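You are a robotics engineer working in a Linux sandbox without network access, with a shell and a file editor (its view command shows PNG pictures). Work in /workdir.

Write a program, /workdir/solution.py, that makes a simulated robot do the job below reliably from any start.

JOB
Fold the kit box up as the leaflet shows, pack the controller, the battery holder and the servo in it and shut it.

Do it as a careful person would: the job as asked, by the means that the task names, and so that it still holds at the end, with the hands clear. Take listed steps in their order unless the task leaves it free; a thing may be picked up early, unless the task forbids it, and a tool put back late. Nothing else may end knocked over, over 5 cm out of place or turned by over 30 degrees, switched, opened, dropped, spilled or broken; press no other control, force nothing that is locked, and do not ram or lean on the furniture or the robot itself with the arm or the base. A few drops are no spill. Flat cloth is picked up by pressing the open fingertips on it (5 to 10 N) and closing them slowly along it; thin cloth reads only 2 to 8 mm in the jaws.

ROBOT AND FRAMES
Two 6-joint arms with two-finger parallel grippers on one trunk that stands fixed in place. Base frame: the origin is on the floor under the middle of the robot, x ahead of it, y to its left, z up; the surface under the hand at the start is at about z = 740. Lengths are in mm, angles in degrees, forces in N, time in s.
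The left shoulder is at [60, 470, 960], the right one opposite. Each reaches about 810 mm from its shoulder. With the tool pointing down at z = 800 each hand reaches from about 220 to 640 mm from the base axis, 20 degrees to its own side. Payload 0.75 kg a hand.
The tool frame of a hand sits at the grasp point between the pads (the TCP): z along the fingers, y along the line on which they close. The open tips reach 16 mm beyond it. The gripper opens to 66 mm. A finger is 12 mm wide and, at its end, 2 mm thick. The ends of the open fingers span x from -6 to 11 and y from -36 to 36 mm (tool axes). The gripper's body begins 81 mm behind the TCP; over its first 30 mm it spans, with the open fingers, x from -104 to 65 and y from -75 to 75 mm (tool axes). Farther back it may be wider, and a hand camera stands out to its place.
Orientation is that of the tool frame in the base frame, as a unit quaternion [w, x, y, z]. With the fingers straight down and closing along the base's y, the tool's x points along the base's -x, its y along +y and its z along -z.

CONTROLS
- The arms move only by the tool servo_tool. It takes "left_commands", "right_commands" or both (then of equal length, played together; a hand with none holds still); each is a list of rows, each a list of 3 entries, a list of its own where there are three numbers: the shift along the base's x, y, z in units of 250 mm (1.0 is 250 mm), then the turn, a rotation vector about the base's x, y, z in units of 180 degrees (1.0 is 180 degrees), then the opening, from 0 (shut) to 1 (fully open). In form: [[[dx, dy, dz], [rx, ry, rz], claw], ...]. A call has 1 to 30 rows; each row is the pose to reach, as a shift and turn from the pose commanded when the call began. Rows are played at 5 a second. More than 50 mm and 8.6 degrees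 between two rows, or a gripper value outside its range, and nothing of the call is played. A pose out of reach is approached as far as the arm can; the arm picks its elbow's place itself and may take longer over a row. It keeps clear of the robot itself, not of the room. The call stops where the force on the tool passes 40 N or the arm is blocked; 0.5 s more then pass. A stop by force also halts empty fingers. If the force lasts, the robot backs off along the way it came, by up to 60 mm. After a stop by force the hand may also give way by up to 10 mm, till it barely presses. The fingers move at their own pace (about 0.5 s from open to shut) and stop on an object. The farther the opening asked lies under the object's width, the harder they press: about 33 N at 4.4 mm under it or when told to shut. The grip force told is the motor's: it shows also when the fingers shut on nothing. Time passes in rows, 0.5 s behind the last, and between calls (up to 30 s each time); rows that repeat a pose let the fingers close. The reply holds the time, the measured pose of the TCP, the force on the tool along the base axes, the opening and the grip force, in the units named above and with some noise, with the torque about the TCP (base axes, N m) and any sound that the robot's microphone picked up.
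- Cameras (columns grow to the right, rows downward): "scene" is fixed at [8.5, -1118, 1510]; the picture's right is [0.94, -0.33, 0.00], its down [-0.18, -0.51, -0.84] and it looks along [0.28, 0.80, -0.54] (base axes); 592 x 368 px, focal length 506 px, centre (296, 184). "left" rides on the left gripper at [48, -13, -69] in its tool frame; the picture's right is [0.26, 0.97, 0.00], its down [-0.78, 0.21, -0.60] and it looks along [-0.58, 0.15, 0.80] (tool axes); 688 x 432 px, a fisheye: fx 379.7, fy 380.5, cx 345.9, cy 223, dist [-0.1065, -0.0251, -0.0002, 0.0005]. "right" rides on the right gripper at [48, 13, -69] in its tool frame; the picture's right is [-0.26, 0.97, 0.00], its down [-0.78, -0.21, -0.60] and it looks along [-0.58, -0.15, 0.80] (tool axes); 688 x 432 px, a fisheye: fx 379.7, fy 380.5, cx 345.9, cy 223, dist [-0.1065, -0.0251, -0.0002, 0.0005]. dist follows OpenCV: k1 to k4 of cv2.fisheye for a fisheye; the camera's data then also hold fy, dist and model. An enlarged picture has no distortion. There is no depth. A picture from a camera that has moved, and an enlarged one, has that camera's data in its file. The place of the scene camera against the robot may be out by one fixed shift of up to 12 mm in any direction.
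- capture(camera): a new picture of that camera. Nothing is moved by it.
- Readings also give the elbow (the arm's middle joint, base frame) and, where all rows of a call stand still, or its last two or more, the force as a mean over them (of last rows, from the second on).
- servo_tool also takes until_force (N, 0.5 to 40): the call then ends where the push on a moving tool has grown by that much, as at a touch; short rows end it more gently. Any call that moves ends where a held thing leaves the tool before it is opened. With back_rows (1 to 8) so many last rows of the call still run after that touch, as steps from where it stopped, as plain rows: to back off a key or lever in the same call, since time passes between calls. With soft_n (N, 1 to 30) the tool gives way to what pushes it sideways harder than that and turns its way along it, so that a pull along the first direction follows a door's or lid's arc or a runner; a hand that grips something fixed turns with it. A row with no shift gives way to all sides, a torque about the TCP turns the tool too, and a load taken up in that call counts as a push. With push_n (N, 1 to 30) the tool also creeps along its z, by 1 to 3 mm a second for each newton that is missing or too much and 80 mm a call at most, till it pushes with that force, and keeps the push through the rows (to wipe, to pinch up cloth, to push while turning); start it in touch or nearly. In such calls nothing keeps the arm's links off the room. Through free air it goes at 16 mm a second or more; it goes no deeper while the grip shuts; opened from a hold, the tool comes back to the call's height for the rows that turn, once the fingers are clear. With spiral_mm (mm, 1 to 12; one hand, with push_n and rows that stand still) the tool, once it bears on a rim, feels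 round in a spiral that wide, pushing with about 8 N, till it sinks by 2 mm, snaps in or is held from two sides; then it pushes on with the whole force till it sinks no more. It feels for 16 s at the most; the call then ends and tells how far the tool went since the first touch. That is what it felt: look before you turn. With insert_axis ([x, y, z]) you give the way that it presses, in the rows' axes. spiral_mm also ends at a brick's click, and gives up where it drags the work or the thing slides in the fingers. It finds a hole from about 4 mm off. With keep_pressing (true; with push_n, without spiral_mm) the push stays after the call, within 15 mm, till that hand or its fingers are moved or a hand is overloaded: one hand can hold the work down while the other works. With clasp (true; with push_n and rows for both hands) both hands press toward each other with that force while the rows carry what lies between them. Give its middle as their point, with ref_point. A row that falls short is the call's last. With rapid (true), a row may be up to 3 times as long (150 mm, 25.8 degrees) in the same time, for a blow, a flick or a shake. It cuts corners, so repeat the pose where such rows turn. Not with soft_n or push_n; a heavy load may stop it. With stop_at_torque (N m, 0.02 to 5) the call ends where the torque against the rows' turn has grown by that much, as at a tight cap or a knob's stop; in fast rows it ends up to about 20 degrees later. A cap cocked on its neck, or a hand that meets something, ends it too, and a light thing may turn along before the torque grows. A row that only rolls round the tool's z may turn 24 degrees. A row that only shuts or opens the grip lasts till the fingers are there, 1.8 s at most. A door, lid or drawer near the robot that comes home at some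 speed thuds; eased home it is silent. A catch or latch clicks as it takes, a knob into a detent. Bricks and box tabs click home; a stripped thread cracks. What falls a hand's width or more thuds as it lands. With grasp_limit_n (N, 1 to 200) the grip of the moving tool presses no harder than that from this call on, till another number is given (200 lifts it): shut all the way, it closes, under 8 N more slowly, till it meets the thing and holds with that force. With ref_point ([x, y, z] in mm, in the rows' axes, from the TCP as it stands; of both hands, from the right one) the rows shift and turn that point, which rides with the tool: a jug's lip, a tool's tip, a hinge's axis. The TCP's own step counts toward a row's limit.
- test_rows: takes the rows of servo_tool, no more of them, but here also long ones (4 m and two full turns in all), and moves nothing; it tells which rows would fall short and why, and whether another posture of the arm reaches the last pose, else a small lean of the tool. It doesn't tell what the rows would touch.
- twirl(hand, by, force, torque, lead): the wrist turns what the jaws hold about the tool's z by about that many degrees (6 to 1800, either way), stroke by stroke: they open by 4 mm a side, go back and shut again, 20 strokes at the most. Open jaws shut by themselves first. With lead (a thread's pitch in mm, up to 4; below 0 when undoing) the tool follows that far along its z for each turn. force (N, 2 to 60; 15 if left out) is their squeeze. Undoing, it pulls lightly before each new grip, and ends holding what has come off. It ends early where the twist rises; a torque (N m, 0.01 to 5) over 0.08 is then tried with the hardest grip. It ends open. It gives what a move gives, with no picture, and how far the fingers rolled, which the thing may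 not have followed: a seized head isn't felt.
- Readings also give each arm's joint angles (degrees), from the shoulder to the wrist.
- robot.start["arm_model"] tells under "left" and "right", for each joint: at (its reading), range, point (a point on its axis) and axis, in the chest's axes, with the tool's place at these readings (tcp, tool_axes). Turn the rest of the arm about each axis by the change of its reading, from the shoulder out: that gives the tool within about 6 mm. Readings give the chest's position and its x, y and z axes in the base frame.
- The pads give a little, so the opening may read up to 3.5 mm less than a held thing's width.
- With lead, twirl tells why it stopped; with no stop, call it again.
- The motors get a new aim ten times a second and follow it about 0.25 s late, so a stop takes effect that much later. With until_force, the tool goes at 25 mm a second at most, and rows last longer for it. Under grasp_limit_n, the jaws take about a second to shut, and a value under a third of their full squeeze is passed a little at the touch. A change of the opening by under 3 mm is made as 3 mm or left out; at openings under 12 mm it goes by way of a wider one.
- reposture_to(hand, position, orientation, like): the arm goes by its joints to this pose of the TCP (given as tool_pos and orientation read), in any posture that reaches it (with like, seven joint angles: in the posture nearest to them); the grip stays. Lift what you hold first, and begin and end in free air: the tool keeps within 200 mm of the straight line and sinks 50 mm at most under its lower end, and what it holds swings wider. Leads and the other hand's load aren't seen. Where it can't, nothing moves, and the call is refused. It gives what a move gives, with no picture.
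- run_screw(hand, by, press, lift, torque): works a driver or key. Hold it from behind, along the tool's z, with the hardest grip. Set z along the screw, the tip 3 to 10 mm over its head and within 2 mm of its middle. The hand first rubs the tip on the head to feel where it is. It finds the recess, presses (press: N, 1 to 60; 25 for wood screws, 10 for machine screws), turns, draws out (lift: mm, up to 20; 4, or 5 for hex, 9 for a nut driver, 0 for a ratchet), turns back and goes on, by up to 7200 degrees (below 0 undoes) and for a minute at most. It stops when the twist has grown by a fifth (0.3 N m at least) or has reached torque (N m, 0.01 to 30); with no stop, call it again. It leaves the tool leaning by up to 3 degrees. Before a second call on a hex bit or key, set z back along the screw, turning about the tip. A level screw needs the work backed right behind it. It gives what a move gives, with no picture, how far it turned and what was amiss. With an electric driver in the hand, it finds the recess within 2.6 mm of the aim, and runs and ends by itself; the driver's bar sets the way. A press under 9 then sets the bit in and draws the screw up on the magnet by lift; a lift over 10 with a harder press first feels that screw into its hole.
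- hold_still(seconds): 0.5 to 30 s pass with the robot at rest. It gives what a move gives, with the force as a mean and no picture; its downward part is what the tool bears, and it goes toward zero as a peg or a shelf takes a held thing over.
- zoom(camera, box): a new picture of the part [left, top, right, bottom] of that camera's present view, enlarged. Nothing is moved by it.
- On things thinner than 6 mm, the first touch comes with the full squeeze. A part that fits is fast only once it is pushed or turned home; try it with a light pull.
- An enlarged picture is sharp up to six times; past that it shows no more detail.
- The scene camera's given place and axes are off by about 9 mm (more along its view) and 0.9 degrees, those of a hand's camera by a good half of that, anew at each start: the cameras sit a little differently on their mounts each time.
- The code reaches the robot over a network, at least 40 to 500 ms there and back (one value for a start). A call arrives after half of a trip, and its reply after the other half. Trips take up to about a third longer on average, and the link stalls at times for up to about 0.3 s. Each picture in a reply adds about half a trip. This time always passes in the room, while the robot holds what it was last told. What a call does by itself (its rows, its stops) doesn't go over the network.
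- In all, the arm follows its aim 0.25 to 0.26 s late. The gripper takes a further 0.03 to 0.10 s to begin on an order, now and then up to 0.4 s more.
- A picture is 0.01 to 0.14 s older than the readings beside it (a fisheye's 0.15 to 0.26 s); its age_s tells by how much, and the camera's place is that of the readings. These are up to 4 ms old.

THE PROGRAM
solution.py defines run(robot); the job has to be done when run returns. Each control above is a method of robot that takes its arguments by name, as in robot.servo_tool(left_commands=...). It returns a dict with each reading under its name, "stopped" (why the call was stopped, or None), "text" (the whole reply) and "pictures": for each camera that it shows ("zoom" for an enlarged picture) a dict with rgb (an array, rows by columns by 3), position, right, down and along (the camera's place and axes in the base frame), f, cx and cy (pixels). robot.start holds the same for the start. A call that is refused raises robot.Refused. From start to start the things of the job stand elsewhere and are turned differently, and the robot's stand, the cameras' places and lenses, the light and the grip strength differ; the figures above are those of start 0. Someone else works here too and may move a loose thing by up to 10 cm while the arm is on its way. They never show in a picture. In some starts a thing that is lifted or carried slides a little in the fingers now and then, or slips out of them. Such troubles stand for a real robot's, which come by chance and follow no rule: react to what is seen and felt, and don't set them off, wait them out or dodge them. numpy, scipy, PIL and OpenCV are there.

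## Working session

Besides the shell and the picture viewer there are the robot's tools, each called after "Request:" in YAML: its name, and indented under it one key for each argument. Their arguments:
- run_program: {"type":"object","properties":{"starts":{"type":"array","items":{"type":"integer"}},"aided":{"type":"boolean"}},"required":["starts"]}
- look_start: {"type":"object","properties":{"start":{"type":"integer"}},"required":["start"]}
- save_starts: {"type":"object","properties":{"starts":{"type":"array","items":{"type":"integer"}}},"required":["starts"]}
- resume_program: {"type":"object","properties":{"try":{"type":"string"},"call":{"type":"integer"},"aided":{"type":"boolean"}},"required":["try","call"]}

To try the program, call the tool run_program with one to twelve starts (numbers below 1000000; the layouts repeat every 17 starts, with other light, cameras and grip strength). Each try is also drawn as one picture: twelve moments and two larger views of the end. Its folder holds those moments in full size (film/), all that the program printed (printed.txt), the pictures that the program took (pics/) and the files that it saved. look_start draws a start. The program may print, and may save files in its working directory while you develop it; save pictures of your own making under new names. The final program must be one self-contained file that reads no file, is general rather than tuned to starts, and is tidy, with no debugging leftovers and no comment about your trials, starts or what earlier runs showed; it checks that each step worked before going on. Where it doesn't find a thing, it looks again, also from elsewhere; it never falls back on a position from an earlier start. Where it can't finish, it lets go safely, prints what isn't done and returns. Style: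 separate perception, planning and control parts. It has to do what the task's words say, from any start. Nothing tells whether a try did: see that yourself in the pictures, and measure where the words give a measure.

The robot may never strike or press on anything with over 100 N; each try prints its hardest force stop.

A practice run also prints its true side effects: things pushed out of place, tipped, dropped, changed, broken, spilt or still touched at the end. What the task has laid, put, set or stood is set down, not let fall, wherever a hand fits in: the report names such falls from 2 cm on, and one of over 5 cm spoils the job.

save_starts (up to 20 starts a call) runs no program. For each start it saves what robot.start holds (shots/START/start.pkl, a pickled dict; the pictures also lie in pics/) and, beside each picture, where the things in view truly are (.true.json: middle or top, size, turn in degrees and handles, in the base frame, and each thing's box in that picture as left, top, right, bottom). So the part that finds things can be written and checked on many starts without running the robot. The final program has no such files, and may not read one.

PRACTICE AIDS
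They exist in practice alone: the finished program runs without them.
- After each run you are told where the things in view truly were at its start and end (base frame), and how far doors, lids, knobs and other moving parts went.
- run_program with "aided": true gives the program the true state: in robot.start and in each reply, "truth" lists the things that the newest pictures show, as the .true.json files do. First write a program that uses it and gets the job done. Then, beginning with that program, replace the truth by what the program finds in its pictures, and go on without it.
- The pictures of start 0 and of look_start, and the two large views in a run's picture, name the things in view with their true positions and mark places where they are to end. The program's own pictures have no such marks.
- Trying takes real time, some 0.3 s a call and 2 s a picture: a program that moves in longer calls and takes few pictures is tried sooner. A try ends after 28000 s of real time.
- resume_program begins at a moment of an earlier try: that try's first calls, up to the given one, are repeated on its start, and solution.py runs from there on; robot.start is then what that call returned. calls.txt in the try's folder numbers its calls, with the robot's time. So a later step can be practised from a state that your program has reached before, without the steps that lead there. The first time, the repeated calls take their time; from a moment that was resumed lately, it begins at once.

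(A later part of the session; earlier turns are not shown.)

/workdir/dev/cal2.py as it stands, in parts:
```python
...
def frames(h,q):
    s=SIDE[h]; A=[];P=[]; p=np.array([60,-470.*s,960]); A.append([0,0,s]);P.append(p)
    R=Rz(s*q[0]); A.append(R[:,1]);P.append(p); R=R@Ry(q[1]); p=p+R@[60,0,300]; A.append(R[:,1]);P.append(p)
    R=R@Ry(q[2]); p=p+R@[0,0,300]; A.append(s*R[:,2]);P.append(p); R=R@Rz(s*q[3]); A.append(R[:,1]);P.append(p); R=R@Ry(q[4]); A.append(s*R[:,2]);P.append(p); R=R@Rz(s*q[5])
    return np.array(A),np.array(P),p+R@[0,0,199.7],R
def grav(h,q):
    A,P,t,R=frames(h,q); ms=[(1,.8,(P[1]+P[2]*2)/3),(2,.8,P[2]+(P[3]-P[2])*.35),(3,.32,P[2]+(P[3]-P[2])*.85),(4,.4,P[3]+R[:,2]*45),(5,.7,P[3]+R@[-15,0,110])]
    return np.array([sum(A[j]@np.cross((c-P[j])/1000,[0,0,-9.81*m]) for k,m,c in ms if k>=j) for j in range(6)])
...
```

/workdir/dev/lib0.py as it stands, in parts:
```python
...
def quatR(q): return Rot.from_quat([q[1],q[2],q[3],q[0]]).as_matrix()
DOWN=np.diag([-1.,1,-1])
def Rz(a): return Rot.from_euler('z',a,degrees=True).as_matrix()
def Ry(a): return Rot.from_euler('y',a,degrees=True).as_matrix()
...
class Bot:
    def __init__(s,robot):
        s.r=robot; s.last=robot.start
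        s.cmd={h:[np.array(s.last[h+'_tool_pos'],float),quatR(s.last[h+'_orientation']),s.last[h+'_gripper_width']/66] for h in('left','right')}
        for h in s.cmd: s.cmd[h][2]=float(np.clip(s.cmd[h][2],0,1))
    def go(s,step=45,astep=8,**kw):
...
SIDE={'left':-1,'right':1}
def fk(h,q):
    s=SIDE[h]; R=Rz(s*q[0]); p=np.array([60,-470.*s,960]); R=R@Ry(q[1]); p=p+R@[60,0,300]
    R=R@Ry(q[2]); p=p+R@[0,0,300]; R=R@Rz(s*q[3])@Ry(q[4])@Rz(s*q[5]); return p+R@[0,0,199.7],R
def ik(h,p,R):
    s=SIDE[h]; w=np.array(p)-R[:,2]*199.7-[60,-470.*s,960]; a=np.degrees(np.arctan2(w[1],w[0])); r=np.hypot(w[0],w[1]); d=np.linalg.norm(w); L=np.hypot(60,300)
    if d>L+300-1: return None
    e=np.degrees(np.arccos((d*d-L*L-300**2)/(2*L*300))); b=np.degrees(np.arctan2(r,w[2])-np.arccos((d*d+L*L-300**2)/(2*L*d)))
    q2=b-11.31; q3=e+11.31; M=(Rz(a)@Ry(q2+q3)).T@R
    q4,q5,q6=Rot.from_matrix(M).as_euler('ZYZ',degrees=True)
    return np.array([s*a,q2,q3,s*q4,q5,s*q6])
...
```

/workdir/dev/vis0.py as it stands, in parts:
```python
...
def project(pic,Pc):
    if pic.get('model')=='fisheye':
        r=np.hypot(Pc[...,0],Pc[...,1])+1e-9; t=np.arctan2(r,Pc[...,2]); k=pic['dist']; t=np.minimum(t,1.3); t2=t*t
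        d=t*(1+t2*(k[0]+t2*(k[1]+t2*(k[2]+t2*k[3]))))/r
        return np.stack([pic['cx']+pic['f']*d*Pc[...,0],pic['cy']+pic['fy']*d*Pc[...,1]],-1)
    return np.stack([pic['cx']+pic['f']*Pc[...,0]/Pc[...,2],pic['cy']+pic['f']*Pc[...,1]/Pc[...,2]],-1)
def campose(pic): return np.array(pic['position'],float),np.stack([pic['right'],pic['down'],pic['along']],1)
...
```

View /tmp/a.png

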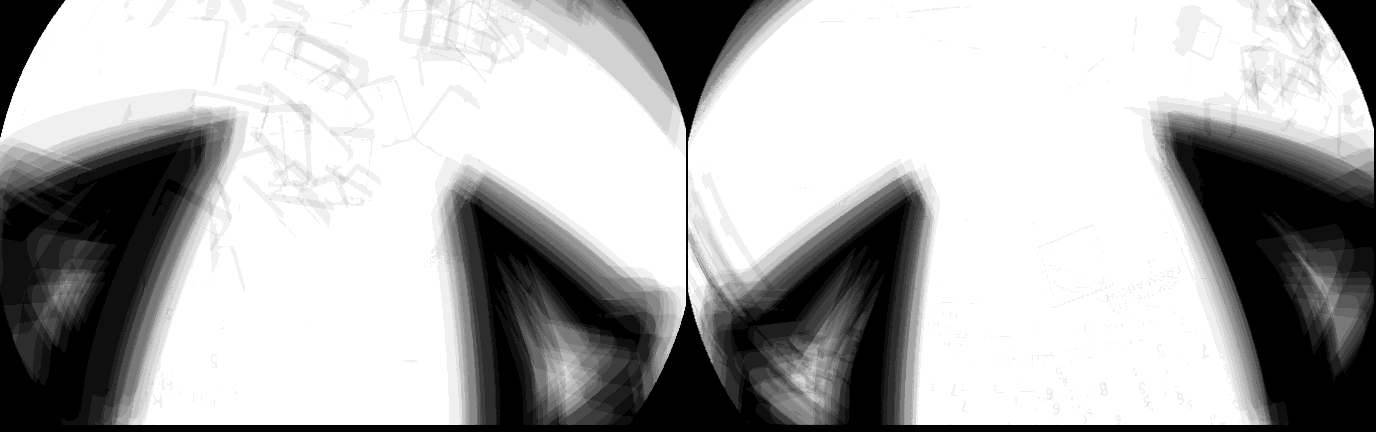

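```bash
cd /workdir; cat > dev/cal4.py <<'E'
from cal2 import *
for st in (14,10):
    L=pickle.load(open(f'/tmp/cal{st}.pkl','rb'))
    for h in('right','left'):
        E=[e for e in L['log'] if e['h']==h]
        R0=quatR(L['start'][h+'_orientation']).T@DOWN
        rows=[]
        for a,e in zip(E,E[1:]):
            p0,Ra=a['cmd']; p1,Rb=e['cmd']; w=Rot.from_matrix(Rb@Ra.T).as_rotvec()
            Q=np.array([ik(h,p0+(p1-p0)*t,Rot.from_rotvec(w*t).as_matrix()@Ra@R0) for t in np.linspace(0,1,20)])
            A,P,t,R=frames(h,Q[-1]); J=np.vstack([np.cross(A,t-P).T*np.pi/180,A.T])
            rows.append((Q,ik(h,e['r0'][h+'_tool_pos'],quatR(e['r0'][h+'_orientation'])),ik(h,e['r'][h+'_tool_pos'],quatR(e['r'][h+'_orientation'])),np.linalg.inv(J)[:,:3],grav(h,Q[-1]),J[:3,:3].T@e['r'][h+'_mean force']*180/np.pi/1000))
        def f(x,k):
            o=[]; q=rows[0][0][0].copy()
            for Q,q0,q1,Ji,g,_ in rows:
                for c in Q: q=np.clip(q,c-abs(x[:6]),c+abs(x[:6]))
                o.append(q+Ji@x[6:9]+np.r_[0,x[9:13],0]*g-(q0,q1)[k])
            return np.r_[np.ravel(o),x*.01]
        for k in(0,1):
            r=least_squares(f,np.r_[np.ones(6)*.8,np.zeros(7)],args=(k,)); print(st,h,r.x,r.fun[:-13].reshape(-1,6).std(0))
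        if st==14 and h=='right':
            for Q,q0,q1,Ji,g,T in rows[:14]: print((Q[-1]-Q[-3]).round(0).astype(int),q0-Q[-1],q1-Q[-1],T)
E
python3 dev/cal4.py
```

```text
14 right [ 0.33  1.36  0.42  0.52  0.27  0.33 -4.94 -5.30 17.79  0.30 -0.37 -0.66  0.80] [0.27 0.38 0.45 0.49 0.50 0.46]
14 right [ 0.21  1.16  0.10  0.13  0.00  0.07 -4.45 -4.44 16.52  0.28 -0.32 -0.42  1.00] [0.25 0.38 0.47 0.41 0.53 0.46]
[-3  1  0  6  0 -7] [ 0.41  0.66 -0.12 -1.55  0.46  1.82] [ 0.34  0.59  0.06 -1.14  0.27  1.57] [-1.00 -0.57 -4.52]
[ 1  2 -4 -3  3  2] [-0.00 -0.66  0.34  0.15  0.80 -0.03] [ 0.15 -0.26 -0.39 -0.35  1.39  0.37] [-0.85  3.53  7.41]
[-1  0  2 -2  0  0] [0.32 1.37 0.08 0.16 0.39 0.29] [0.24 1.20 0.41 0.06 0.42 0.16] [ 1.63  0.11 -5.60]
[ 1  1 -4  1  3  0] [-0.05 -1.10  1.38 -0.69 -0.06 -0.15] [-0.02 -0.76  0.70 -0.35  0.38 -0.06] [-0.52  4.44  8.22]
[-4 -1  2  3  1 -6] [ 0.85  0.59 -0.38 -0.96  0.45  1.73] [ 0.63  0.49 -0.20 -0.75  0.62  1.42] [-0.83  0.86 -4.22]
[ 2  2 -3 -3  2  3] [-0.01 -1.25  0.69  0.55  0.72 -0.32] [ 0.23 -0.83  0.12  0.02  1.16 -0.03] [-0.59  0.96  3.74]
[ 0  1 -1  0 -1  0] [ 0.04 -1.43  0.96  0.04  1.46 -0.10] [ 0.09 -1.16  0.64 -0.03  1.37 -0.02] [-0.77  1.33  5.53]
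[-1 -1  3  7 -3 -7] [ 0.53  0.84 -0.96 -2.06  2.09  2.26] [ 0.36  0.64 -0.51 -1.51  1.69  1.95] [ 0.10  0.56 -4.60]
[ 1  5 -9 -1  9  0] [-0.09 -0.90  0.52  0.10  0.40 -0.26] [-0.09 -0.46 -0.29  0.00  0.99 -0.34] [-1.35  3.83  7.71]
[-1 -2  4  0 -4 -1] [ 0.19  1.09 -1.00  0.05  2.09 -0.14] [ 0.08  0.85 -0.39 -0.05  1.56 -0.12] [ 0.92 -0.06 -5.34]
[ 0  2 -3  5  1 -2] [-0.16 -0.96  0.50 -1.28  0.28  1.41] [-0.14 -0.79  0.32 -0.75  0.30  1.13] [2.41 1.00 5.27]
[ 1  2 -4 -3  6  1] [-0.18 -1.13  0.87  0.18 -0.06  0.03] [-0.13 -1.04  0.62  0.02  0.24  0.20] [0.21 3.85 7.33]
[-1  0  3 -1 -5 -1] [ 0.18  1.18 -0.13  0.18  1.49 -0.09] [ 0.00  0.91  0.43 -0.01  0.79 -0.13] [ 0.68 -0.44 -5.76]
[ 1 -2  2  0  0  0] [-0.32  1.13 -1.28 -0.19  1.11 -0.03] [-0.16  1.05 -1.12 -0.18  1.44  0.01] [-0.21  0.60 -4.65]
14 left [ 0.21  1.27  0.58  0.38  0.29  0.26 -1.82 -0.15  5.50  0.13  0.02  0.70  0.82] [0.13 0.26 0.46 0.32 0.40 0.34]
14 left [ 0.12  1.16  0.41  0.25  0.15  0.11 -1.35 -1.20  4.46  0.11  0.09  0.32  0.61] [0.13 0.26 0.42 0.31 0.36 0.30]
10 right [ 0.25  1.52  0.88  0.38  0.46  0.19 -1.52 -2.14 14.88  0.19 -0.07 -0.16 -0.12] [0.25 0.34 0.46 0.52 0.48 0.50]
10 right [ 0.18  1.34  0.54  0.24  0.29  0.08 -1.42 -1.78 14.18  0.18 -0.06 -0.64 -0.35] [0.21 0.34 0.51 0.39 0.59 0.42]
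10 left [ 0.17  1.38  0.66  0.33  0.34  0.24 -0.05 -1.48  2.71  0.11  0.13  0.51  0.43] [0.15 0.21 0.34 0.41 0.33 0.38]
10 left [ 0.09  1.29  0.55  0.10  0.22  0.10  1.01 -2.82  0.98  0.06  0.24  0.62  0.31] [0.13 0.22 0.30 0.42 0.29 0.38]
```

```bash
cd /workdir; sed -i "s/,quatR(s.last\[h+'_orientation'\]),/,DOWN.copy(),/" dev/lib0.py; cat dev/lib0.py > solution.py; cat >> solution.py <<'E'
def run(robot):
    b=Bot(robot); log=[]
    b.go(left=(np.array([350,170,860]),DOWN,1),right=(np.array([350,-170,860]),DOWN,1))
    q={h:ik(h,*b.cmd[h][:2]) for h in SIDE}
    for j in range(6):
        for d in (6,0,0,.5,.5,-.5,-.5,-.5,-.5,-.5,-.5,-.5,-.5,-6,0,0,3):
            if d==0: r=robot.hold_still(seconds=2)
            else:
                for h in SIDE: q[h]=q[h]+np.eye(6)[j]*d
                r=b.go(step=12,astep=1.5,**{h:(*fk(h,q[h]),1) for h in SIDE})
            log.append((j,d,dict(q),r))
    pickle.dump(dict(start=robot.start,log=log),open('log.pkl','wb'))
E
```

```text
(no output)
```

Request:
run_program:
  starts: [14]

```text
start 14: the program ran to its end; ended at 145 s after 103 calls; force stops 0; side effects: none; picture: runs/006_start14/film.png
truly, at the start (base frame, mm): kit box middle [388.0, -5.0, 741.0], turned 162.0 degrees; controller middle [630.0, 164.0, 750.0], turned 20.0 degrees; kit box inside top [388.0, -7.0, 743.0], turned 162.0 degrees; battery holder middle [434.0, 233.0, 750.0], turned -120.0 degrees; servo middle [321.0, 323.0, 750.0], turned 115.0 degrees; kit box back wall middle [354.0, -112.0, 741.0], turned to -0.0 degrees (shut 90.0, open 0.0); kit box right side middle [277.0, 31.0, 741.0], turned to 0.0 degrees (shut 90.0, open 0.0); kit box right back ear middle [243.0, -76.0, 741.0], turned to 0.0 degrees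 (shut 90.0, open 0.0); kit box front wall middle [422.0, 102.0, 741.0], turned to -0.0 degrees (shut 90.0, open 0.0); kit box left side middle [500.0, -41.0, 741.0], turned to 0.0 degrees (shut 90.0, open 0.0); kit box left back ear middle [466.0, -147.0, 741.0], turned to 0.0 degrees (shut 90.0, open 0.0); kit box right front ear middle [311.0, 138.0, 741.0], turned to -0.0 degrees (shut 90.0, open 0.0); kit box wall top middle [431.0, 130.0, 741.0], turned to -0.0 degrees (shut 90.0, open 0.0); kit box lid middle [321.0, -214.0, 741.0], turned to 0.0 degrees (shut 90.0, open 0.0); kit box inner wall middle [440.0, 157.0, 741.0], turned to -0.0 degrees (shut 90.0, open 0.0); kit box left front ear middle [534.0, 67.0, 741.0], turned to -0.0 degrees (shut 90.0, open 0.0)
truly, at the end (base frame, mm): kit box middle [388.0, -5.0, 741.0], turned 162.0 degrees; controller middle [630.0, 164.0, 750.0], turned 20.0 degrees; kit box inside top [388.0, -7.0, 743.0], turned 162.0 degrees; battery holder middle [434.0, 233.0, 750.0], turned -120.0 degrees; servo middle [321.0, 323.0, 750.0], turned 115.0 degrees; kit box right front ear middle [311.0, 138.0, 741.0], turned to -0.0 degrees (shut 90.0, open 0.0); kit box lid middle [321.0, -214.0, 741.0], turned to 0.0 degrees (shut 90.0, open 0.0); kit box back wall middle [354.0, -112.0, 741.0], turned to -0.0 degrees (shut 90.0, open 0.0); kit box inner wall middle [440.0, 157.0, 741.0], turned to -0.0 degrees (shut 90.0, open 0.0); kit box wall top middle [431.0, 130.0, 741.0], turned to -0.0 degrees (shut 90.0, open 0.0); kit box front wall middle [422.0, 102.0, 741.0], turned to -0.0 degrees (shut 90.0, open 0.0); kit box left lid wing middle [422.0, -249.0, 741.0], turned to 0.0 degrees (shut 90.0, open 0.0); kit box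 left back ear middle [466.0, -147.0, 741.0], turned to 0.0 degrees (shut 90.0, open 0.0); kit box right lid wing middle [219.0, -184.0, 741.0], turned to 0.0 degrees (shut 90.0, open 0.0); kit box right back ear middle [243.0, -76.0, 741.0], turned to 0.0 degrees (shut 90.0, open 0.0); kit box lid flap middle [290.0, -311.0, 741.0], turned to 0.0 degrees (shut 90.0, open 0.0)
truly, parts that move: kit box back wall turns from 90 (shut) to 0 (open) degrees: -0 at the start, -0 to -0 on the way, -0 at the end; kit box right side turns from 90 (shut) to 0 (open) degrees: 0 at the start, 0 to 0 on the way, 0 at the end; kit box right back ear turns from 90 (shut) to 0 (open) degrees: 0 at the start, 0 to 0 on the way, 0 at the end; kit box front wall turns from 90 (shut) to 0 (open) degrees: -0 at the start, -0 to -0 on the way, -0 at the end; kit box left side turns from 90 (shut) to 0 (open) degrees: 0 at the start, 0 to 0 on the way, 0 at the end; kit box left back ear turns from 90 (shut) to 0 (open) degrees: 0 at the start, 0 to 0 on the way, 0 at the end; kit box right front ear turns from 90 (shut) to 0 (open) degrees: -0 at the start, -0 to -0 on the way, -0 at the end; kit box wall top turns from 90 (shut) to 0 (open) degrees: -0 at the start, -0 to -0 on the way, -0 at the end
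```

```bash
cd /workdir; cat > dev/cal5.py <<'E'
from cal2 import *
L=pickle.load(open('/workdir/runs/006_start14/log.pkl','rb'))
np.set_printoptions(precision=1)
for h in SIDE:
  for J in range(6):
    E=np.array([ik(h,r[h+'_tool_pos'],quatR(r[h+'_orientation']))-q[h] for j,d,q,r in L['log'] if j==J])
    print(h,J,E[:,J],'others',np.ptp(E,axis=0))
    if h=='right' and J in(1,2):
        for k in (1,2,4): print('      ',k,E[:,k])
        print(np.array([r[h+'_force'] for j,d,q,r in L['log'] if j==J]).T)
E
python3 dev/cal5.py
```

```text
left 0 [-0.2 -0.1 -0.1 -0.3 -0.3 -0.0  0.2  0.2  0.1  0.1  0.2  0.2  0.1  0.3  0.3  0.3 -0.0] others [0.6 0.2 0.6 0.3 0.4 0.5]
left 1 [-0.9 -0.8 -0.7 -0.8 -0.8 -0.3  0.2  0.7  1.1  1.3  1.5  1.3  1.5  1.6  1.5  1.4 -0.7] others [0.2 2.5 0.3 0.4 0.5 0.3]
left 2 [-0.1  0.1  0.2 -0.2 -0.3  0.2  0.6  0.7  0.7  0.9  0.7  0.7  0.5  0.8  0.7  0.6 -0.3] others [0.1 0.2 1.1 0.3 0.4 0.3]
left 3 [-0.3 -0.3 -0.2 -0.6 -0.6  0.1  0.2 -0.3 -0.1  0.1  0.2  0.0  0.1  0.2  0.2  0.2 -0.3] others [0.1 0.2 0.4 0.8 0.4 0.6]
left 4 [0.1 0.4 0.5 0.4 0.0 0.6 0.8 0.9 0.8 0.9 1.0 0.9 0.6 1.0 1.1 1.0 0.1] others [0.1 0.2 0.2 0.3 1.0 0.4]
left 5 [-0.7 -0.7 -0.7  0.1 -0.2  0.3  0.4  0.5  0.2  0.0  0.2  0.1  0.2  0.3  0.3  0.3 -0.5] others [0.1 0.1 0.3 0.4 0.2 1.2]
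right 0 [-0.3 -0.2 -0.2 -0.2 -0.3  0.1  0.2  0.2  0.2  0.1  0.1  0.1  0.0  0.2  0.1  0.1 -0.3] others [0.6 0.4 0.2 0.3 0.3 0.4]
right 1 [-1.5 -1.4 -1.3 -1.4 -1.7 -1.1 -0.6 -0.1  0.4  0.7  0.6  0.8  0.6  1.1  0.9  0.9 -1.4] others [0.1 2.8 0.5 0.2 0.6 0.3]
       1 [-1.5 -1.4 -1.3 -1.4 -1.7 -1.1 -0.6 -0.1  0.4  0.7  0.6  0.8  0.6  1.1  0.9  0.9 -1.4]
       2 [-0.1 -0.1  0.0  0.1  0.1 -0.0  0.1  0.1  0.1  0.0 -0.0  0.0 -0.0 -0.1 -0.3 -0.4 -0.2]
       4 [1.1 1.1 1.1 1.0 0.9 1.2 1.1 1.1 1.2 1.1 1.3 1.4 1.3 1.4 1.5 1.5 1.2]
[[ 0.0 -0.2 -0.3 -2.8  1.8 -5.1 -2.0  1.3  2.5  8.5  7.2  4.3  7.1  0.0  2.6  3.3  0.0]
 [ 0.2 -0.5 -1.1 -2.9  1.7 -6.1 -2.5  0.0  3.4  8.0  8.2  3.7  6.8  0.1  1.9  2.2 -1.1]
 [ 4.7  5.0  4.6  4.2  5.3  1.3 -0.5 -2.1 -5.9 -5.9 -7.0 -7.9 -6.9 -7.5 -7.0 -6.5  3.2]]
right 2 [-0.7 -0.6 -0.4 -0.6 -0.5  0.0  0.5  0.2  0.4  0.3  0.3  0.4  0.3  0.5  0.2  0.2 -0.8] others [0.1 0.2 1.3 0.2 0.5 0.3]
       1 [-1.3 -1.2 -1.2 -1.2 -1.1 -1.1 -1.2 -1.2 -1.1 -1.2 -1.2 -1.1 -1.1 -1.2 -1.1 -1.1 -1.0]
       2 [-0.7 -0.6 -0.4 -0.6 -0.5  0.0  0.5  0.2  0.4  0.3  0.3  0.4  0.3  0.5  0.2  0.2 -0.8]
       4 [1.4 1.4 1.3 1.4 1.5 1.4 1.4 1.6 1.5 1.4 1.5 1.5 1.5 1.2 1.2 1.1 1.3]
[[  4.3   2.5   1.0   4.9   1.9  -2.9  -5.6  -5.9  -8.7  -8.5 -10.3  -9.3  -8.9  -9.6  -8.0  -7.6   2.9]
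 [  3.8   1.7   1.1   3.6   2.6  -2.6  -6.2  -7.2  -8.5  -9.7 -10.7  -9.2  -9.0  -9.9  -9.4  -6.5   4.0]
 [  2.7   2.7   2.6   3.9   2.9   2.4   0.6   1.1  -1.2  -0.6   0.8   0.2   0.7   0.6   1.0   0.3   2.7]]
right 3 [-0.4 -0.3 -0.3 -0.3 -0.0  0.2  0.1  0.3  0.3  0.3  0.3  0.3  0.4  0.5  0.5  0.5 -0.3] others [0.1 0.2 0.4 0.9 0.3 0.6]
right 4 [1.0 1.1 1.1 0.8 1.0 1.5 1.8 1.6 1.6 1.6 1.7 1.5 1.5 1.6 1.5 1.5 0.7] others [0.1 0.1 0.2 0.2 1.1 0.2]
right 5 [-0.4 -0.4 -0.4 -0.3 -0.3  0.2  0.1  0.3  0.4 -0.4 -0.1  0.0  0.4  0.0 -0.1 -0.1 -0.3] others [0.1 0.1 0.2 0.3 0.2 0.8]
```

```bash
cd /workdir
cat dev/lib0.py > solution.py; cat >> solution.py <<'E'
def run(robot):
    b=Bot(robot); log=[]; c=robot.start['pictures']['scene']
    p=np.array([290,-20,880.]); d=p+[0,0,40]-c['position']; d/=np.linalg.norm(d)
    side=np.cross(d,[0,0,1]); side/=np.linalg.norm(side); z=np.cross(d,side)
    R=np.stack([-d,np.cross(z,-d),z],1)
    b.go(right=(np.array([330,-420,1050]),DOWN,1))
    def zs():
        d=np.array(b.last['left_tool_pos'])-z*55-c['position']
        u=c['cx']+c['f']*d@c['right']/(d@c['along']); v=c['cy']+c['f']*d@c['down']/(d@c['along'])
        r=robot.hold_still(seconds=1)
        log.append(('side',r,robot.zoom(camera='scene',box=[int(u-120),int(v-75),int(u+120),int(v+75)])['pictures']['zoom']))
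    b.go(left=(np.array([330,400,1050]),DOWN,1))
    b.go(right=(np.array([290,-90,775]),Rz(-70)@Ry(20)@DOWN,1))
    for g in(1,.75,.5,.25,0):
        b.go(right=(*b.cmd['right'][:2],g)); r=robot.hold_still(seconds=1)
        log.append(('fing',r,robot.capture(camera='right')['pictures']['right']))
    b.go(right=(np.array([290,-90,900]),DOWN,1))
    for a,g in((0,1),(0,0),(90,0)):
        b.go(right=(p,R@Rz(a),g)); print(ik('right',p,R@Rz(a)))
        d=np.array(b.last['right_tool_pos'])-z*55-c['position']
        u=c['cx']+c['f']*d@c['right']/(d@c['along']); v=c['cy']+c['f']*d@c['down']/(d@c['along'])
        r=robot.hold_still(seconds=1)
        log.append(('side',r,robot.zoom(camera='scene',box=[int(u-112),int(v-70),int(u+112),int(v+70)])['pictures']['zoom']))
    pickle.dump(dict(start=robot.start,log=log),open('log.pkl','wb'))
E
```

```text
(no output)
```

Request:
run_program:
  starts: [7]
  aided: true

```text
start 7: the program ran to its end; ended at 34 s after 28 calls; force stops 0; side effects: none; picture: runs/007_start7/film.png
truly, at the start (base frame, mm): kit box middle [351.0, -104.0, 741.0], turned 157.0 degrees; controller middle [344.0, 179.0, 750.0], turned 138.0 degrees; kit box inside top [351.0, -106.0, 743.0], turned 157.0 degrees; battery holder middle [517.0, 268.0, 750.0], turned -95.0 degrees; servo middle [356.0, 290.0, 750.0], turned -73.0 degrees; kit box right side middle [244.0, -58.0, 741.0], turned to 0.0 degrees (shut 90.0, open 0.0); kit box right front ear middle [289.0, 45.0, 741.0], turned to -0.0 degrees (shut 90.0, open 0.0); kit box front wall middle [396.0, -1.0, 741.0], turned to -0.0 degrees (shut 90.0, open 0.0); kit box right back ear middle [200.0, -160.0, 741.0], turned to 0.0 degrees (shut 90.0, open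 0.0); kit box wall top middle [407.0, 25.0, 741.0], turned to -0.0 degrees (shut 90.0, open 0.0); kit box back wall middle [307.0, -207.0, 741.0], turned to -0.0 degrees (shut 90.0, open 0.0); kit box inner wall middle [419.0, 51.0, 741.0], turned to -0.0 degrees (shut 90.0, open 0.0); kit box left side middle [459.0, -151.0, 741.0], turned to 0.0 degrees (shut 90.0, open 0.0); kit box left front ear middle [503.0, -47.0, 741.0], turned to -0.0 degrees (shut 90.0, open 0.0); kit box left back ear middle [414.0, -253.0, 741.0], turned to 0.0 degrees (shut 90.0, open 0.0); kit box right lid wing middle [165.0, -266.0, 741.0], turned to 0.0 degrees (shut 90.0, open 0.0)
truly, at the end (base frame, mm): kit box middle [351.0, -104.0, 741.0], turned 157.0 degrees; controller middle [344.0, 179.0, 750.0], turned 138.0 degrees; kit box inside top [351.0, -106.0, 743.0], turned 157.0 degrees; battery holder middle [517.0, 268.0, 750.0], turned -95.0 degrees; servo middle [356.0, 290.0, 750.0], turned -73.0 degrees; kit box right side middle [244.0, -58.0, 741.0], turned to 0.0 degrees (shut 90.0, open 0.0); kit box right front ear middle [289.0, 45.0, 741.0], turned to -0.0 degrees (shut 90.0, open 0.0); kit box front wall middle [396.0, -1.0, 741.0], turned to -0.0 degrees (shut 90.0, open 0.0); kit box wall top middle [407.0, 25.0, 741.0], turned to -0.0 degrees (shut 90.0, open 0.0); kit box inner wall middle [419.0, 51.0, 741.0], turned to -0.0 degrees (shut 90.0, open 0.0); kit box right back ear middle [200.0, -160.0, 741.0], turned to 0.0 degrees (shut 90.0, open 0.0); kit box back wall middle [307.0, -207.0, 741.0], turned to -0.0 degrees (shut 90.0, open 0.0); kit box left side middle [459.0, -151.0, 741.0], turned to 0.0 degrees (shut 90.0, open 0.0); kit box left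 front ear middle [503.0, -47.0, 741.0], turned to -0.0 degrees (shut 90.0, open 0.0); kit box left back ear middle [414.0, -253.0, 741.0], turned to 0.0 degrees (shut 90.0, open 0.0); kit box right lid wing middle [165.0, -266.0, 741.0], turned to 0.0 degrees (shut 90.0, open 0.0)
truly, parts that move: kit box right side turns from 90 (shut) to 0 (open) degrees: 0 at the start, 0 to 0 on the way, 0 at the end; kit box right front ear turns from 90 (shut) to 0 (open) degrees: -0 at the start, -0 to -0 on the way, -0 at the end; kit box front wall turns from 90 (shut) to 0 (open) degrees: -0 at the start, -0 to -0 on the way, -0 at the end; kit box right back ear turns from 90 (shut) to 0 (open) degrees: 0 at the start, 0 to 0 on the way, 0 at the end; kit box wall top turns from 90 (shut) to 0 (open) degrees: -0 at the start, -0 to -0 on the way, -0 at the end; kit box back wall turns from 90 (shut) to 0 (open) degrees: -0 at the start, -0 to -0 on the way, -0 at the end; kit box inner wall turns from 90 (shut) to 0 (open) degrees: -0 at the start, -0 to -0 on the way, -0 at the end; kit box left side turns from 90 (shut) to 0 (open) degrees: 0 at the start, 0 to 0 on the way, 0 at the end
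[45.70411676 36.452419   84.30614351 52.59142088 70.6248283  65.62537185]
[45.70411676 36.452419   84.30614351 52.59142088 70.6248283  65.62537185]
[ 45.70411676  36.452419    84.30614351  52.59142088  70.6248283
 155.62537185]
```

```bash
cd /workdir; cat > dev/fing1.py <<'E'
from vis0 import *
L=pickle.load(open('/workdir/runs/007_start7/log.pkl','rb')); o=[]
for i,(k,r,pic) in enumerate(L['log'][5:]):
    p,R=campose(pic); t=np.array(r['right_tool_pos']); T=quatR(r['right_orientation'])
    A,Z=np.meshgrid(np.arange(-130,100,.4),np.arange(-170,40,.4)); P=np.stack([A*(i==2),A*(i!=2),Z],-1)@T.T+t
    q=project(pic,(P-p)@R).astype('f'); im=cv2.remap(pic['rgb'][...,::-1],q[...,0],q[...,1],cv2.INTER_CUBIC); im=(255*(im/255.)**.55).astype(np.uint8)
    for a in range(-120,100,20):
        for z in range(-160,40,20): cv2.circle(im,(int((a+130)/.4),int((z+170)/.4)),2 if a*z==0 else 1,(0,255,0),-1)
    o.append(im)
f=[cv2.resize((255*(L['log'][i][2]['rgb'][...,::-1]/255.)**.55).astype(np.uint8),(575,361)) for i in(0,2,3)]
cv2.imwrite('/tmp/a.png',np.vstack([np.hstack(o),np.hstack(f)]))
E
python3 dev/fing1.py
```

```text
(no output)
```

View /tmp/a.png

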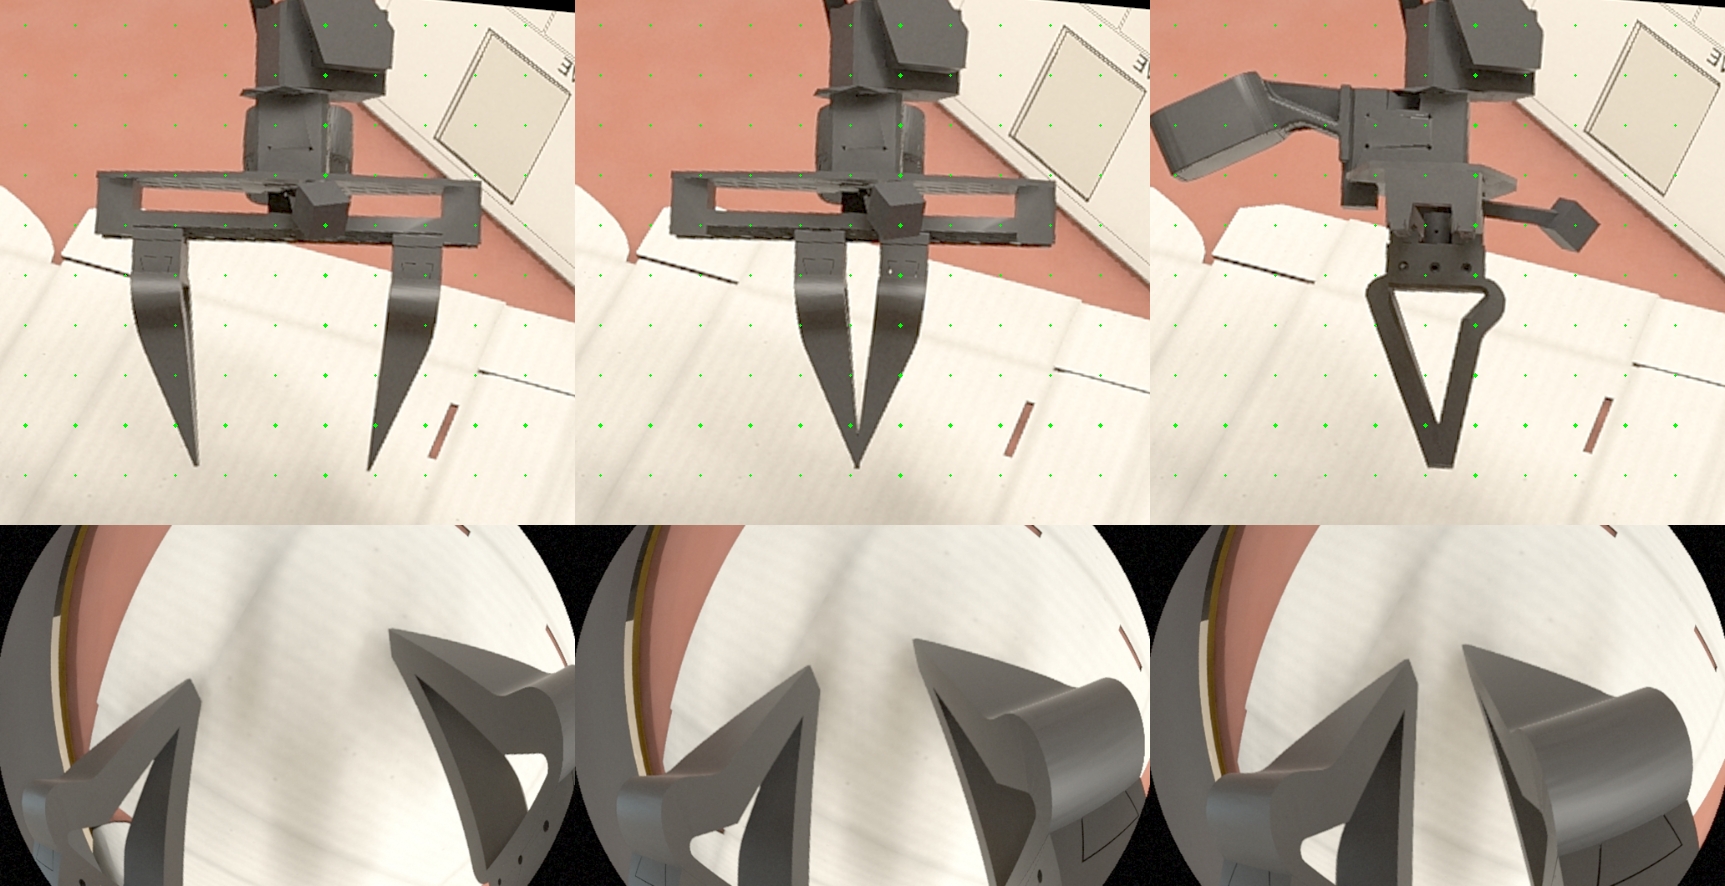

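```bash
cd /workdir
cat > dev/fing2.py <<'E'
from vis0 import *
np.set_printoptions(precision=3,suppress=True,linewidth=200)
SH=np.array([7,.242,-2,.37,0,.097,1.2,.44,16])
def fpts(sh,w):
    xn,bn,xf,bf,y0,a,t0,b,z=sh; P=[];Q=[];I=[]
    for s in(-1,1):
        e1=lambda h:[xn+bn*h,s*(w/2+t0+b*h),z-h]; e2=lambda h:[xf-bf*h,s*(w/2+y0+a*h),z-h]; e3=lambda x:[x,s*(w/2+y0),z]
        for e,rg in((e1,np.linspace(2,36,14)),(e2,np.linspace(2,50,16)),(e3,np.linspace(-.5,5.5,8))):
            for h in rg: P.append(e(h));Q.append(e(h+1)); I.append([2.5,s*(w/2+2),z-10])
    return np.array(P),np.array(Q),np.array(I)
def pr(pic,m,x,P): return project(pic,(P-m[0]-x[:3])@Rot.from_rotvec(x[3:],degrees=True).as_matrix()@m[1])
def meas(pic,m,x,sh,w,W):
    P,Q,I=fpts(sh,w); q=pr(pic,m,x,P); n=pr(pic,m,x,Q)-q; n=np.stack([n[:,1],-n[:,0]],1); n/=np.linalg.norm(n,axis=1)[:,None]; n*=-np.sign(((pr(pic,m,x,I)-q)*n).sum(1))[:,None]
    g=cv2.GaussianBlur(pic['rgb'].astype('f')@np.float32([.4,.5,.1]),(0,0),.7); s=np.arange(-W-5,W+5.1,.5); X=q[:,None]+s[None,:,None]*n[:,None]
    G=map_coordinates(g,[X[...,1],X[...,0]],order=1,cval=np.nan); D=np.nan_to_num(G[:,12:-8]-G[:,8:-12]); i=(D*(G[:,4:-16]<65)).argmax(1).clip(1,D.shape[1]-2); k=np.arange(len(P))
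    a,b,c=D[k,i-1],D[k,i],D[k,i+1]; ok=(b>18)&(b>=a)&(b>=c)
    return ok,q+n*(s[i+10]+.25*(a-c)/(a-2*b+c-1e-6))[:,None],n
def fitmount(pic,m,sh,w):
    x=np.zeros(6); P=fpts(sh,w)[0]
    for W in(35,20,10,4):
        ok,t,n=meas(pic,m,x,sh,w,W)
        r=least_squares(lambda x:np.r_[((pr(pic,m,x,P)-t)*n).sum(1)[ok],x[:3]/4*.3,x[3:]/.5*.3],x,loss='soft_l1',f_scale=W/10); x=r.x
    return x,np.median(abs(r.fun[:-6])),(ok,t,n)
def nominal(st,h):
    p,R=campose(st['pictures'][h]); T=quatR(st[h+'_orientation']); return T.T@(p-st[h+'_tool_pos']),T.T@R
if __name__=='__main__':
    D=[]; S=[pickle.load(open(f'/workdir/shots/{s}/start.pkl','rb')) for s in range(17)]
    M={h:[np.mean([nominal(st,h)[k] for st in S],0) for k in(0,1)] for h in SIDE}
    with np.printoptions(precision=5): print(M)
    for st in S:
        for h in SIDE:
            pic=st['pictures'][h]; x,res,o=fitmount(pic,M[h],SH,66); D.append((len(D),pic,M[h],66,o,x))
    L=pickle.load(open('/workdir/runs/007_start7/log.pkl','rb'))
    for k,r,pic in L['log'][:3]:
        w=r['right_gripper_width']; print(w); D.append((15,pic,M['right'],w,meas(pic,M['right'],D[15][5],SH,w,5),None))
    def f(x): return np.concatenate([((pr(pic,m,x[9+6*i:15+6*i],fpts(x[:9],w)[0])-t)*n).sum(1)[ok]*(1 if x0 is not None else 3) for i,pic,m,w,(ok,t,n),x0 in D]+[(x[9:].reshape(-1,6)/[3,3,3,.4,.4,.4]).ravel()*.3])
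    r=least_squares(f,np.r_[SH,np.ravel([d[5] for d in D[:34]])],loss='soft_l1',f_scale=.5,max_nfev=15,x_scale='jac'); print(r.x[:9],np.median(abs(r.fun))); X=r.x[9:].reshape(-1,6); print(X.mean(0),X.std(0)); print(X[[28,29,20,21]])
E
python3 dev/fing2.py
```

```text
{'left': [array([ 47.62251, -12.40389, -69.07603]), array([[ 0.25596, -0.77566, -0.57692],
       [ 0.96669,  0.20525,  0.15294],
       [-0.00024, -0.59686,  0.80234]])], 'right': [array([ 47.82543,  12.54789, -69.55529]), array([[-0.25594, -0.77562, -0.57699],
       [ 0.96669, -0.20534, -0.1528 ],
       [ 0.00002, -0.59686,  0.80233]])]}
66.0
50.0
33.0
[ 4.789  0.202 -4.976  0.368 -0.121  0.104  2.353  0.43  16.67 ] 0.11228031086916777
[-2.954 -0.65   0.413 -0.086 -0.055 -0.072] [3.947 2.867 5.817 0.358 0.317 0.33 ]
[[-1.258  1.306  7.88  -0.155  0.215 -0.484]
 [-1.371 -3.543  6.619  0.474 -0.124  0.01 ]
 [-6.467  1.277  9.068 -0.471 -0.133  0.105]
 [-6.041 -2.305  5.031  0.638 -0.333  0.128]]
```

```bash
cd /workdir; cat > dev/top1.py <<'E'
from vis0 import *
o=[]
Y,X=np.meshgrid(np.arange(800,-700,-4.),np.arange(900,50,-4.)); P=np.stack([X,Y,0*X+741],-1)
for s in range(17):
    st=pickle.load(open(f'/workdir/shots/{s}/start.pkl','rb')); out=np.zeros(P.shape,np.uint8)
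    for c in('left','right','scene'):
        pic=st['pictures'][c]; p,R=campose(pic); q=project(pic,(P-p)@R).astype('f'); im=cv2.remap(pic['rgb'][...,::-1],q[...,0],q[...,1],cv2.INTER_LINEAR); m=im.max(2)>(95 if c=='scene' else 60); out[m]=im[m]
    for x in(200,350,500): cv2.line(out,(0,(900-x)//4),(400,(900-x)//4),(0,255,0),1)
    cv2.line(out,(200,0),(200,300),(0,255,0),1); cv2.putText(out,str(s),(3,15),0,.6,(0,255,255),2); o.append(out)
o+=[o[0]*0]*3
cv2.imwrite('/tmp/a.png',np.vstack([np.hstack(o[i:i+4]) for i in range(0,20,4)]))
E
python3 dev/top1.py
```

```text
(no output)
```

View /tmp/a.png

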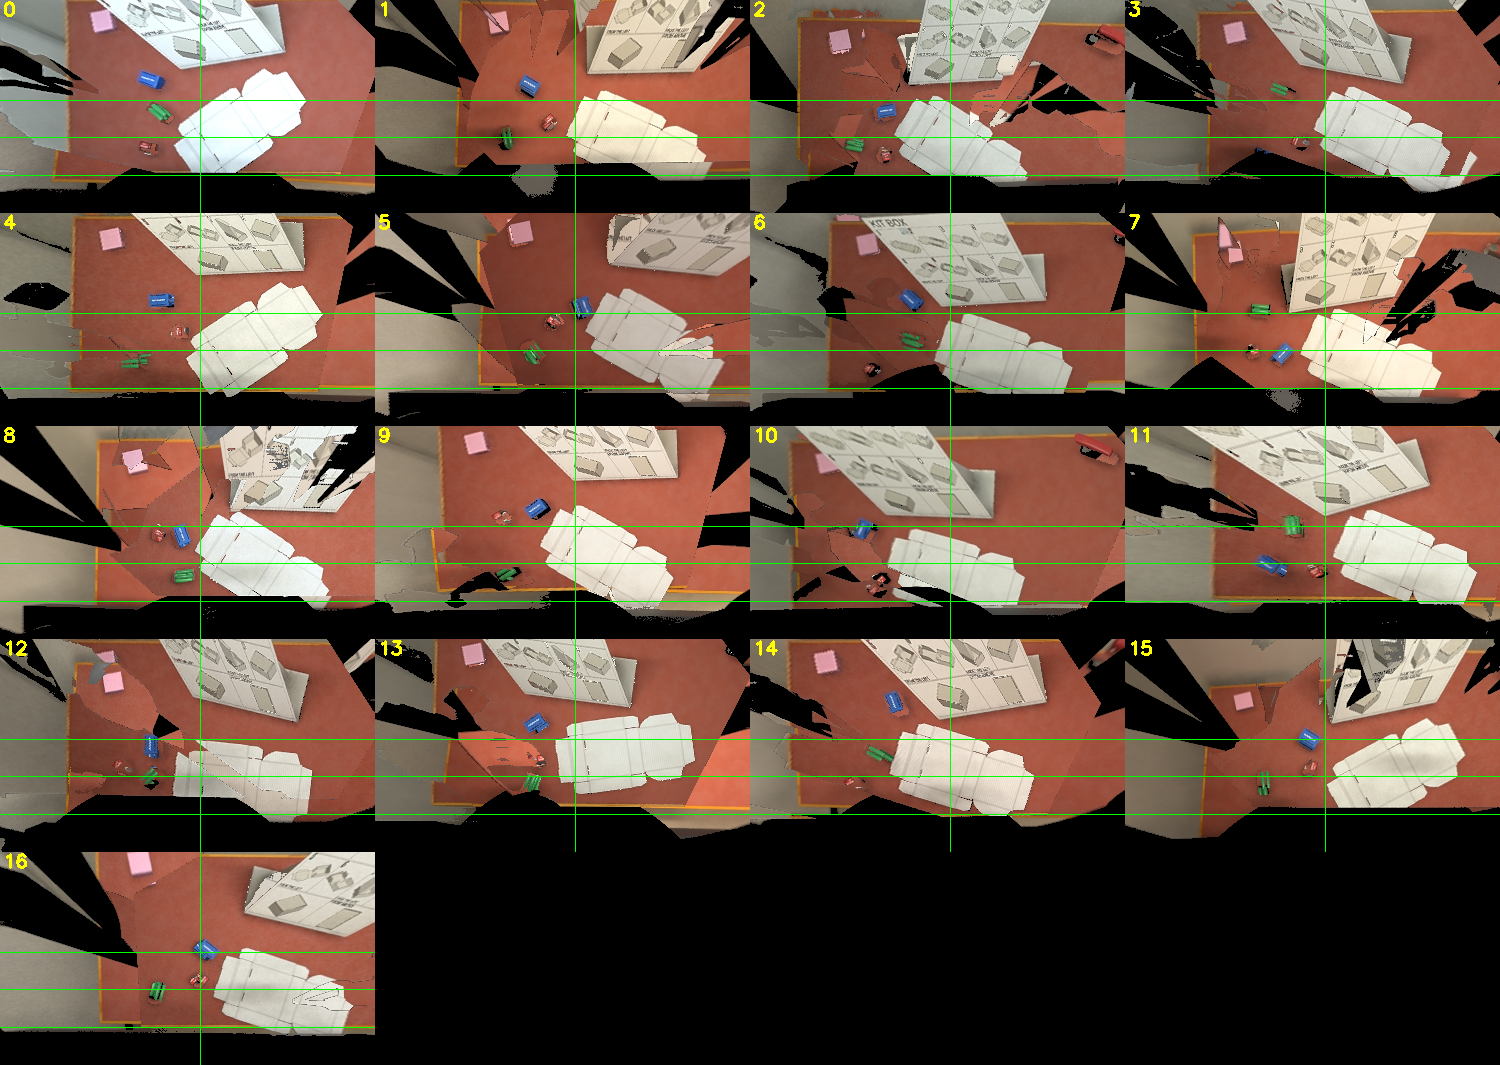

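```bash
cd /workdir; cat > dev/plat.py <<'E'
from vis0 import *
def ray(s,u,v):
    pic=pickle.load(open(f'/workdir/shots/{s}/start.pkl','rb'))['pictures']['scene']; p,R=campose(pic); return p,R@[(u-pic['cx'])/pic['f'],(v-pic['cy'])/pic['f'],1]
for s,u,v in((1,160,367),(1,455,120),(7,250,367),(7,510,175),(4,186,360),(9,174,367),(9,180,120),(11,240,300),(11,222,75),(3,330,367)):
    p,d=ray(s,u,v); print(s,[ (p+d*(z-p[2])/d[2])[:2].round() for z in(800,830,860)])
o=[]
for s in(9,11,14,5):
    pic=pickle.load(open(f'/workdir/shots/{s}/start.pkl','rb'))['pictures']['scene']; p,R=campose(pic); im=(255*(pic['rgb'][...,::-1]/255.)**.55).astype(np.uint8)
    for z,c in((833,(0,255,0)),(790,(255,0,0))):
        for q in project(pic,(np.array([[170,y,z] for y in range(-600,601,25)])-p)@R): cv2.circle(im,tuple(q.round().astype(int)),1,c,-1)
    o.append(im)
cv2.imwrite('/tmp/a.png',np.vstack([np.hstack(o[:2]),np.hstack(o[2:])]))
E
python3 dev/plat.py
```

```text
1 [array([202., 318.]), array([185., 323.]), array([169., 328.])]
1 [array([ 223., -433.]), array([ 205., -392.]), array([ 187., -351.])]
7 [array([157., 255.]), array([146., 260.]), array([135., 264.])]
7 [array([ 181., -365.]), array([ 169., -335.]), array([ 158., -306.])]
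4 [array([ 168., -481.]), array([ 173., -496.]), array([ 178., -511.])]
9 [array([ 177., -449.]), array([ 183., -464.]), array([ 189., -478.])]
9 [array([202., 334.]), array([207., 280.]), array([212., 227.])]
11 [array([ 181., -584.]), array([ 181., -607.]), array([ 181., -630.])]
11 [array([231., 554.]), array([228., 467.]), array([225., 381.])]
3 [array([ 178., -557.]), array([ 170., -569.]), array([ 162., -581.])]
```

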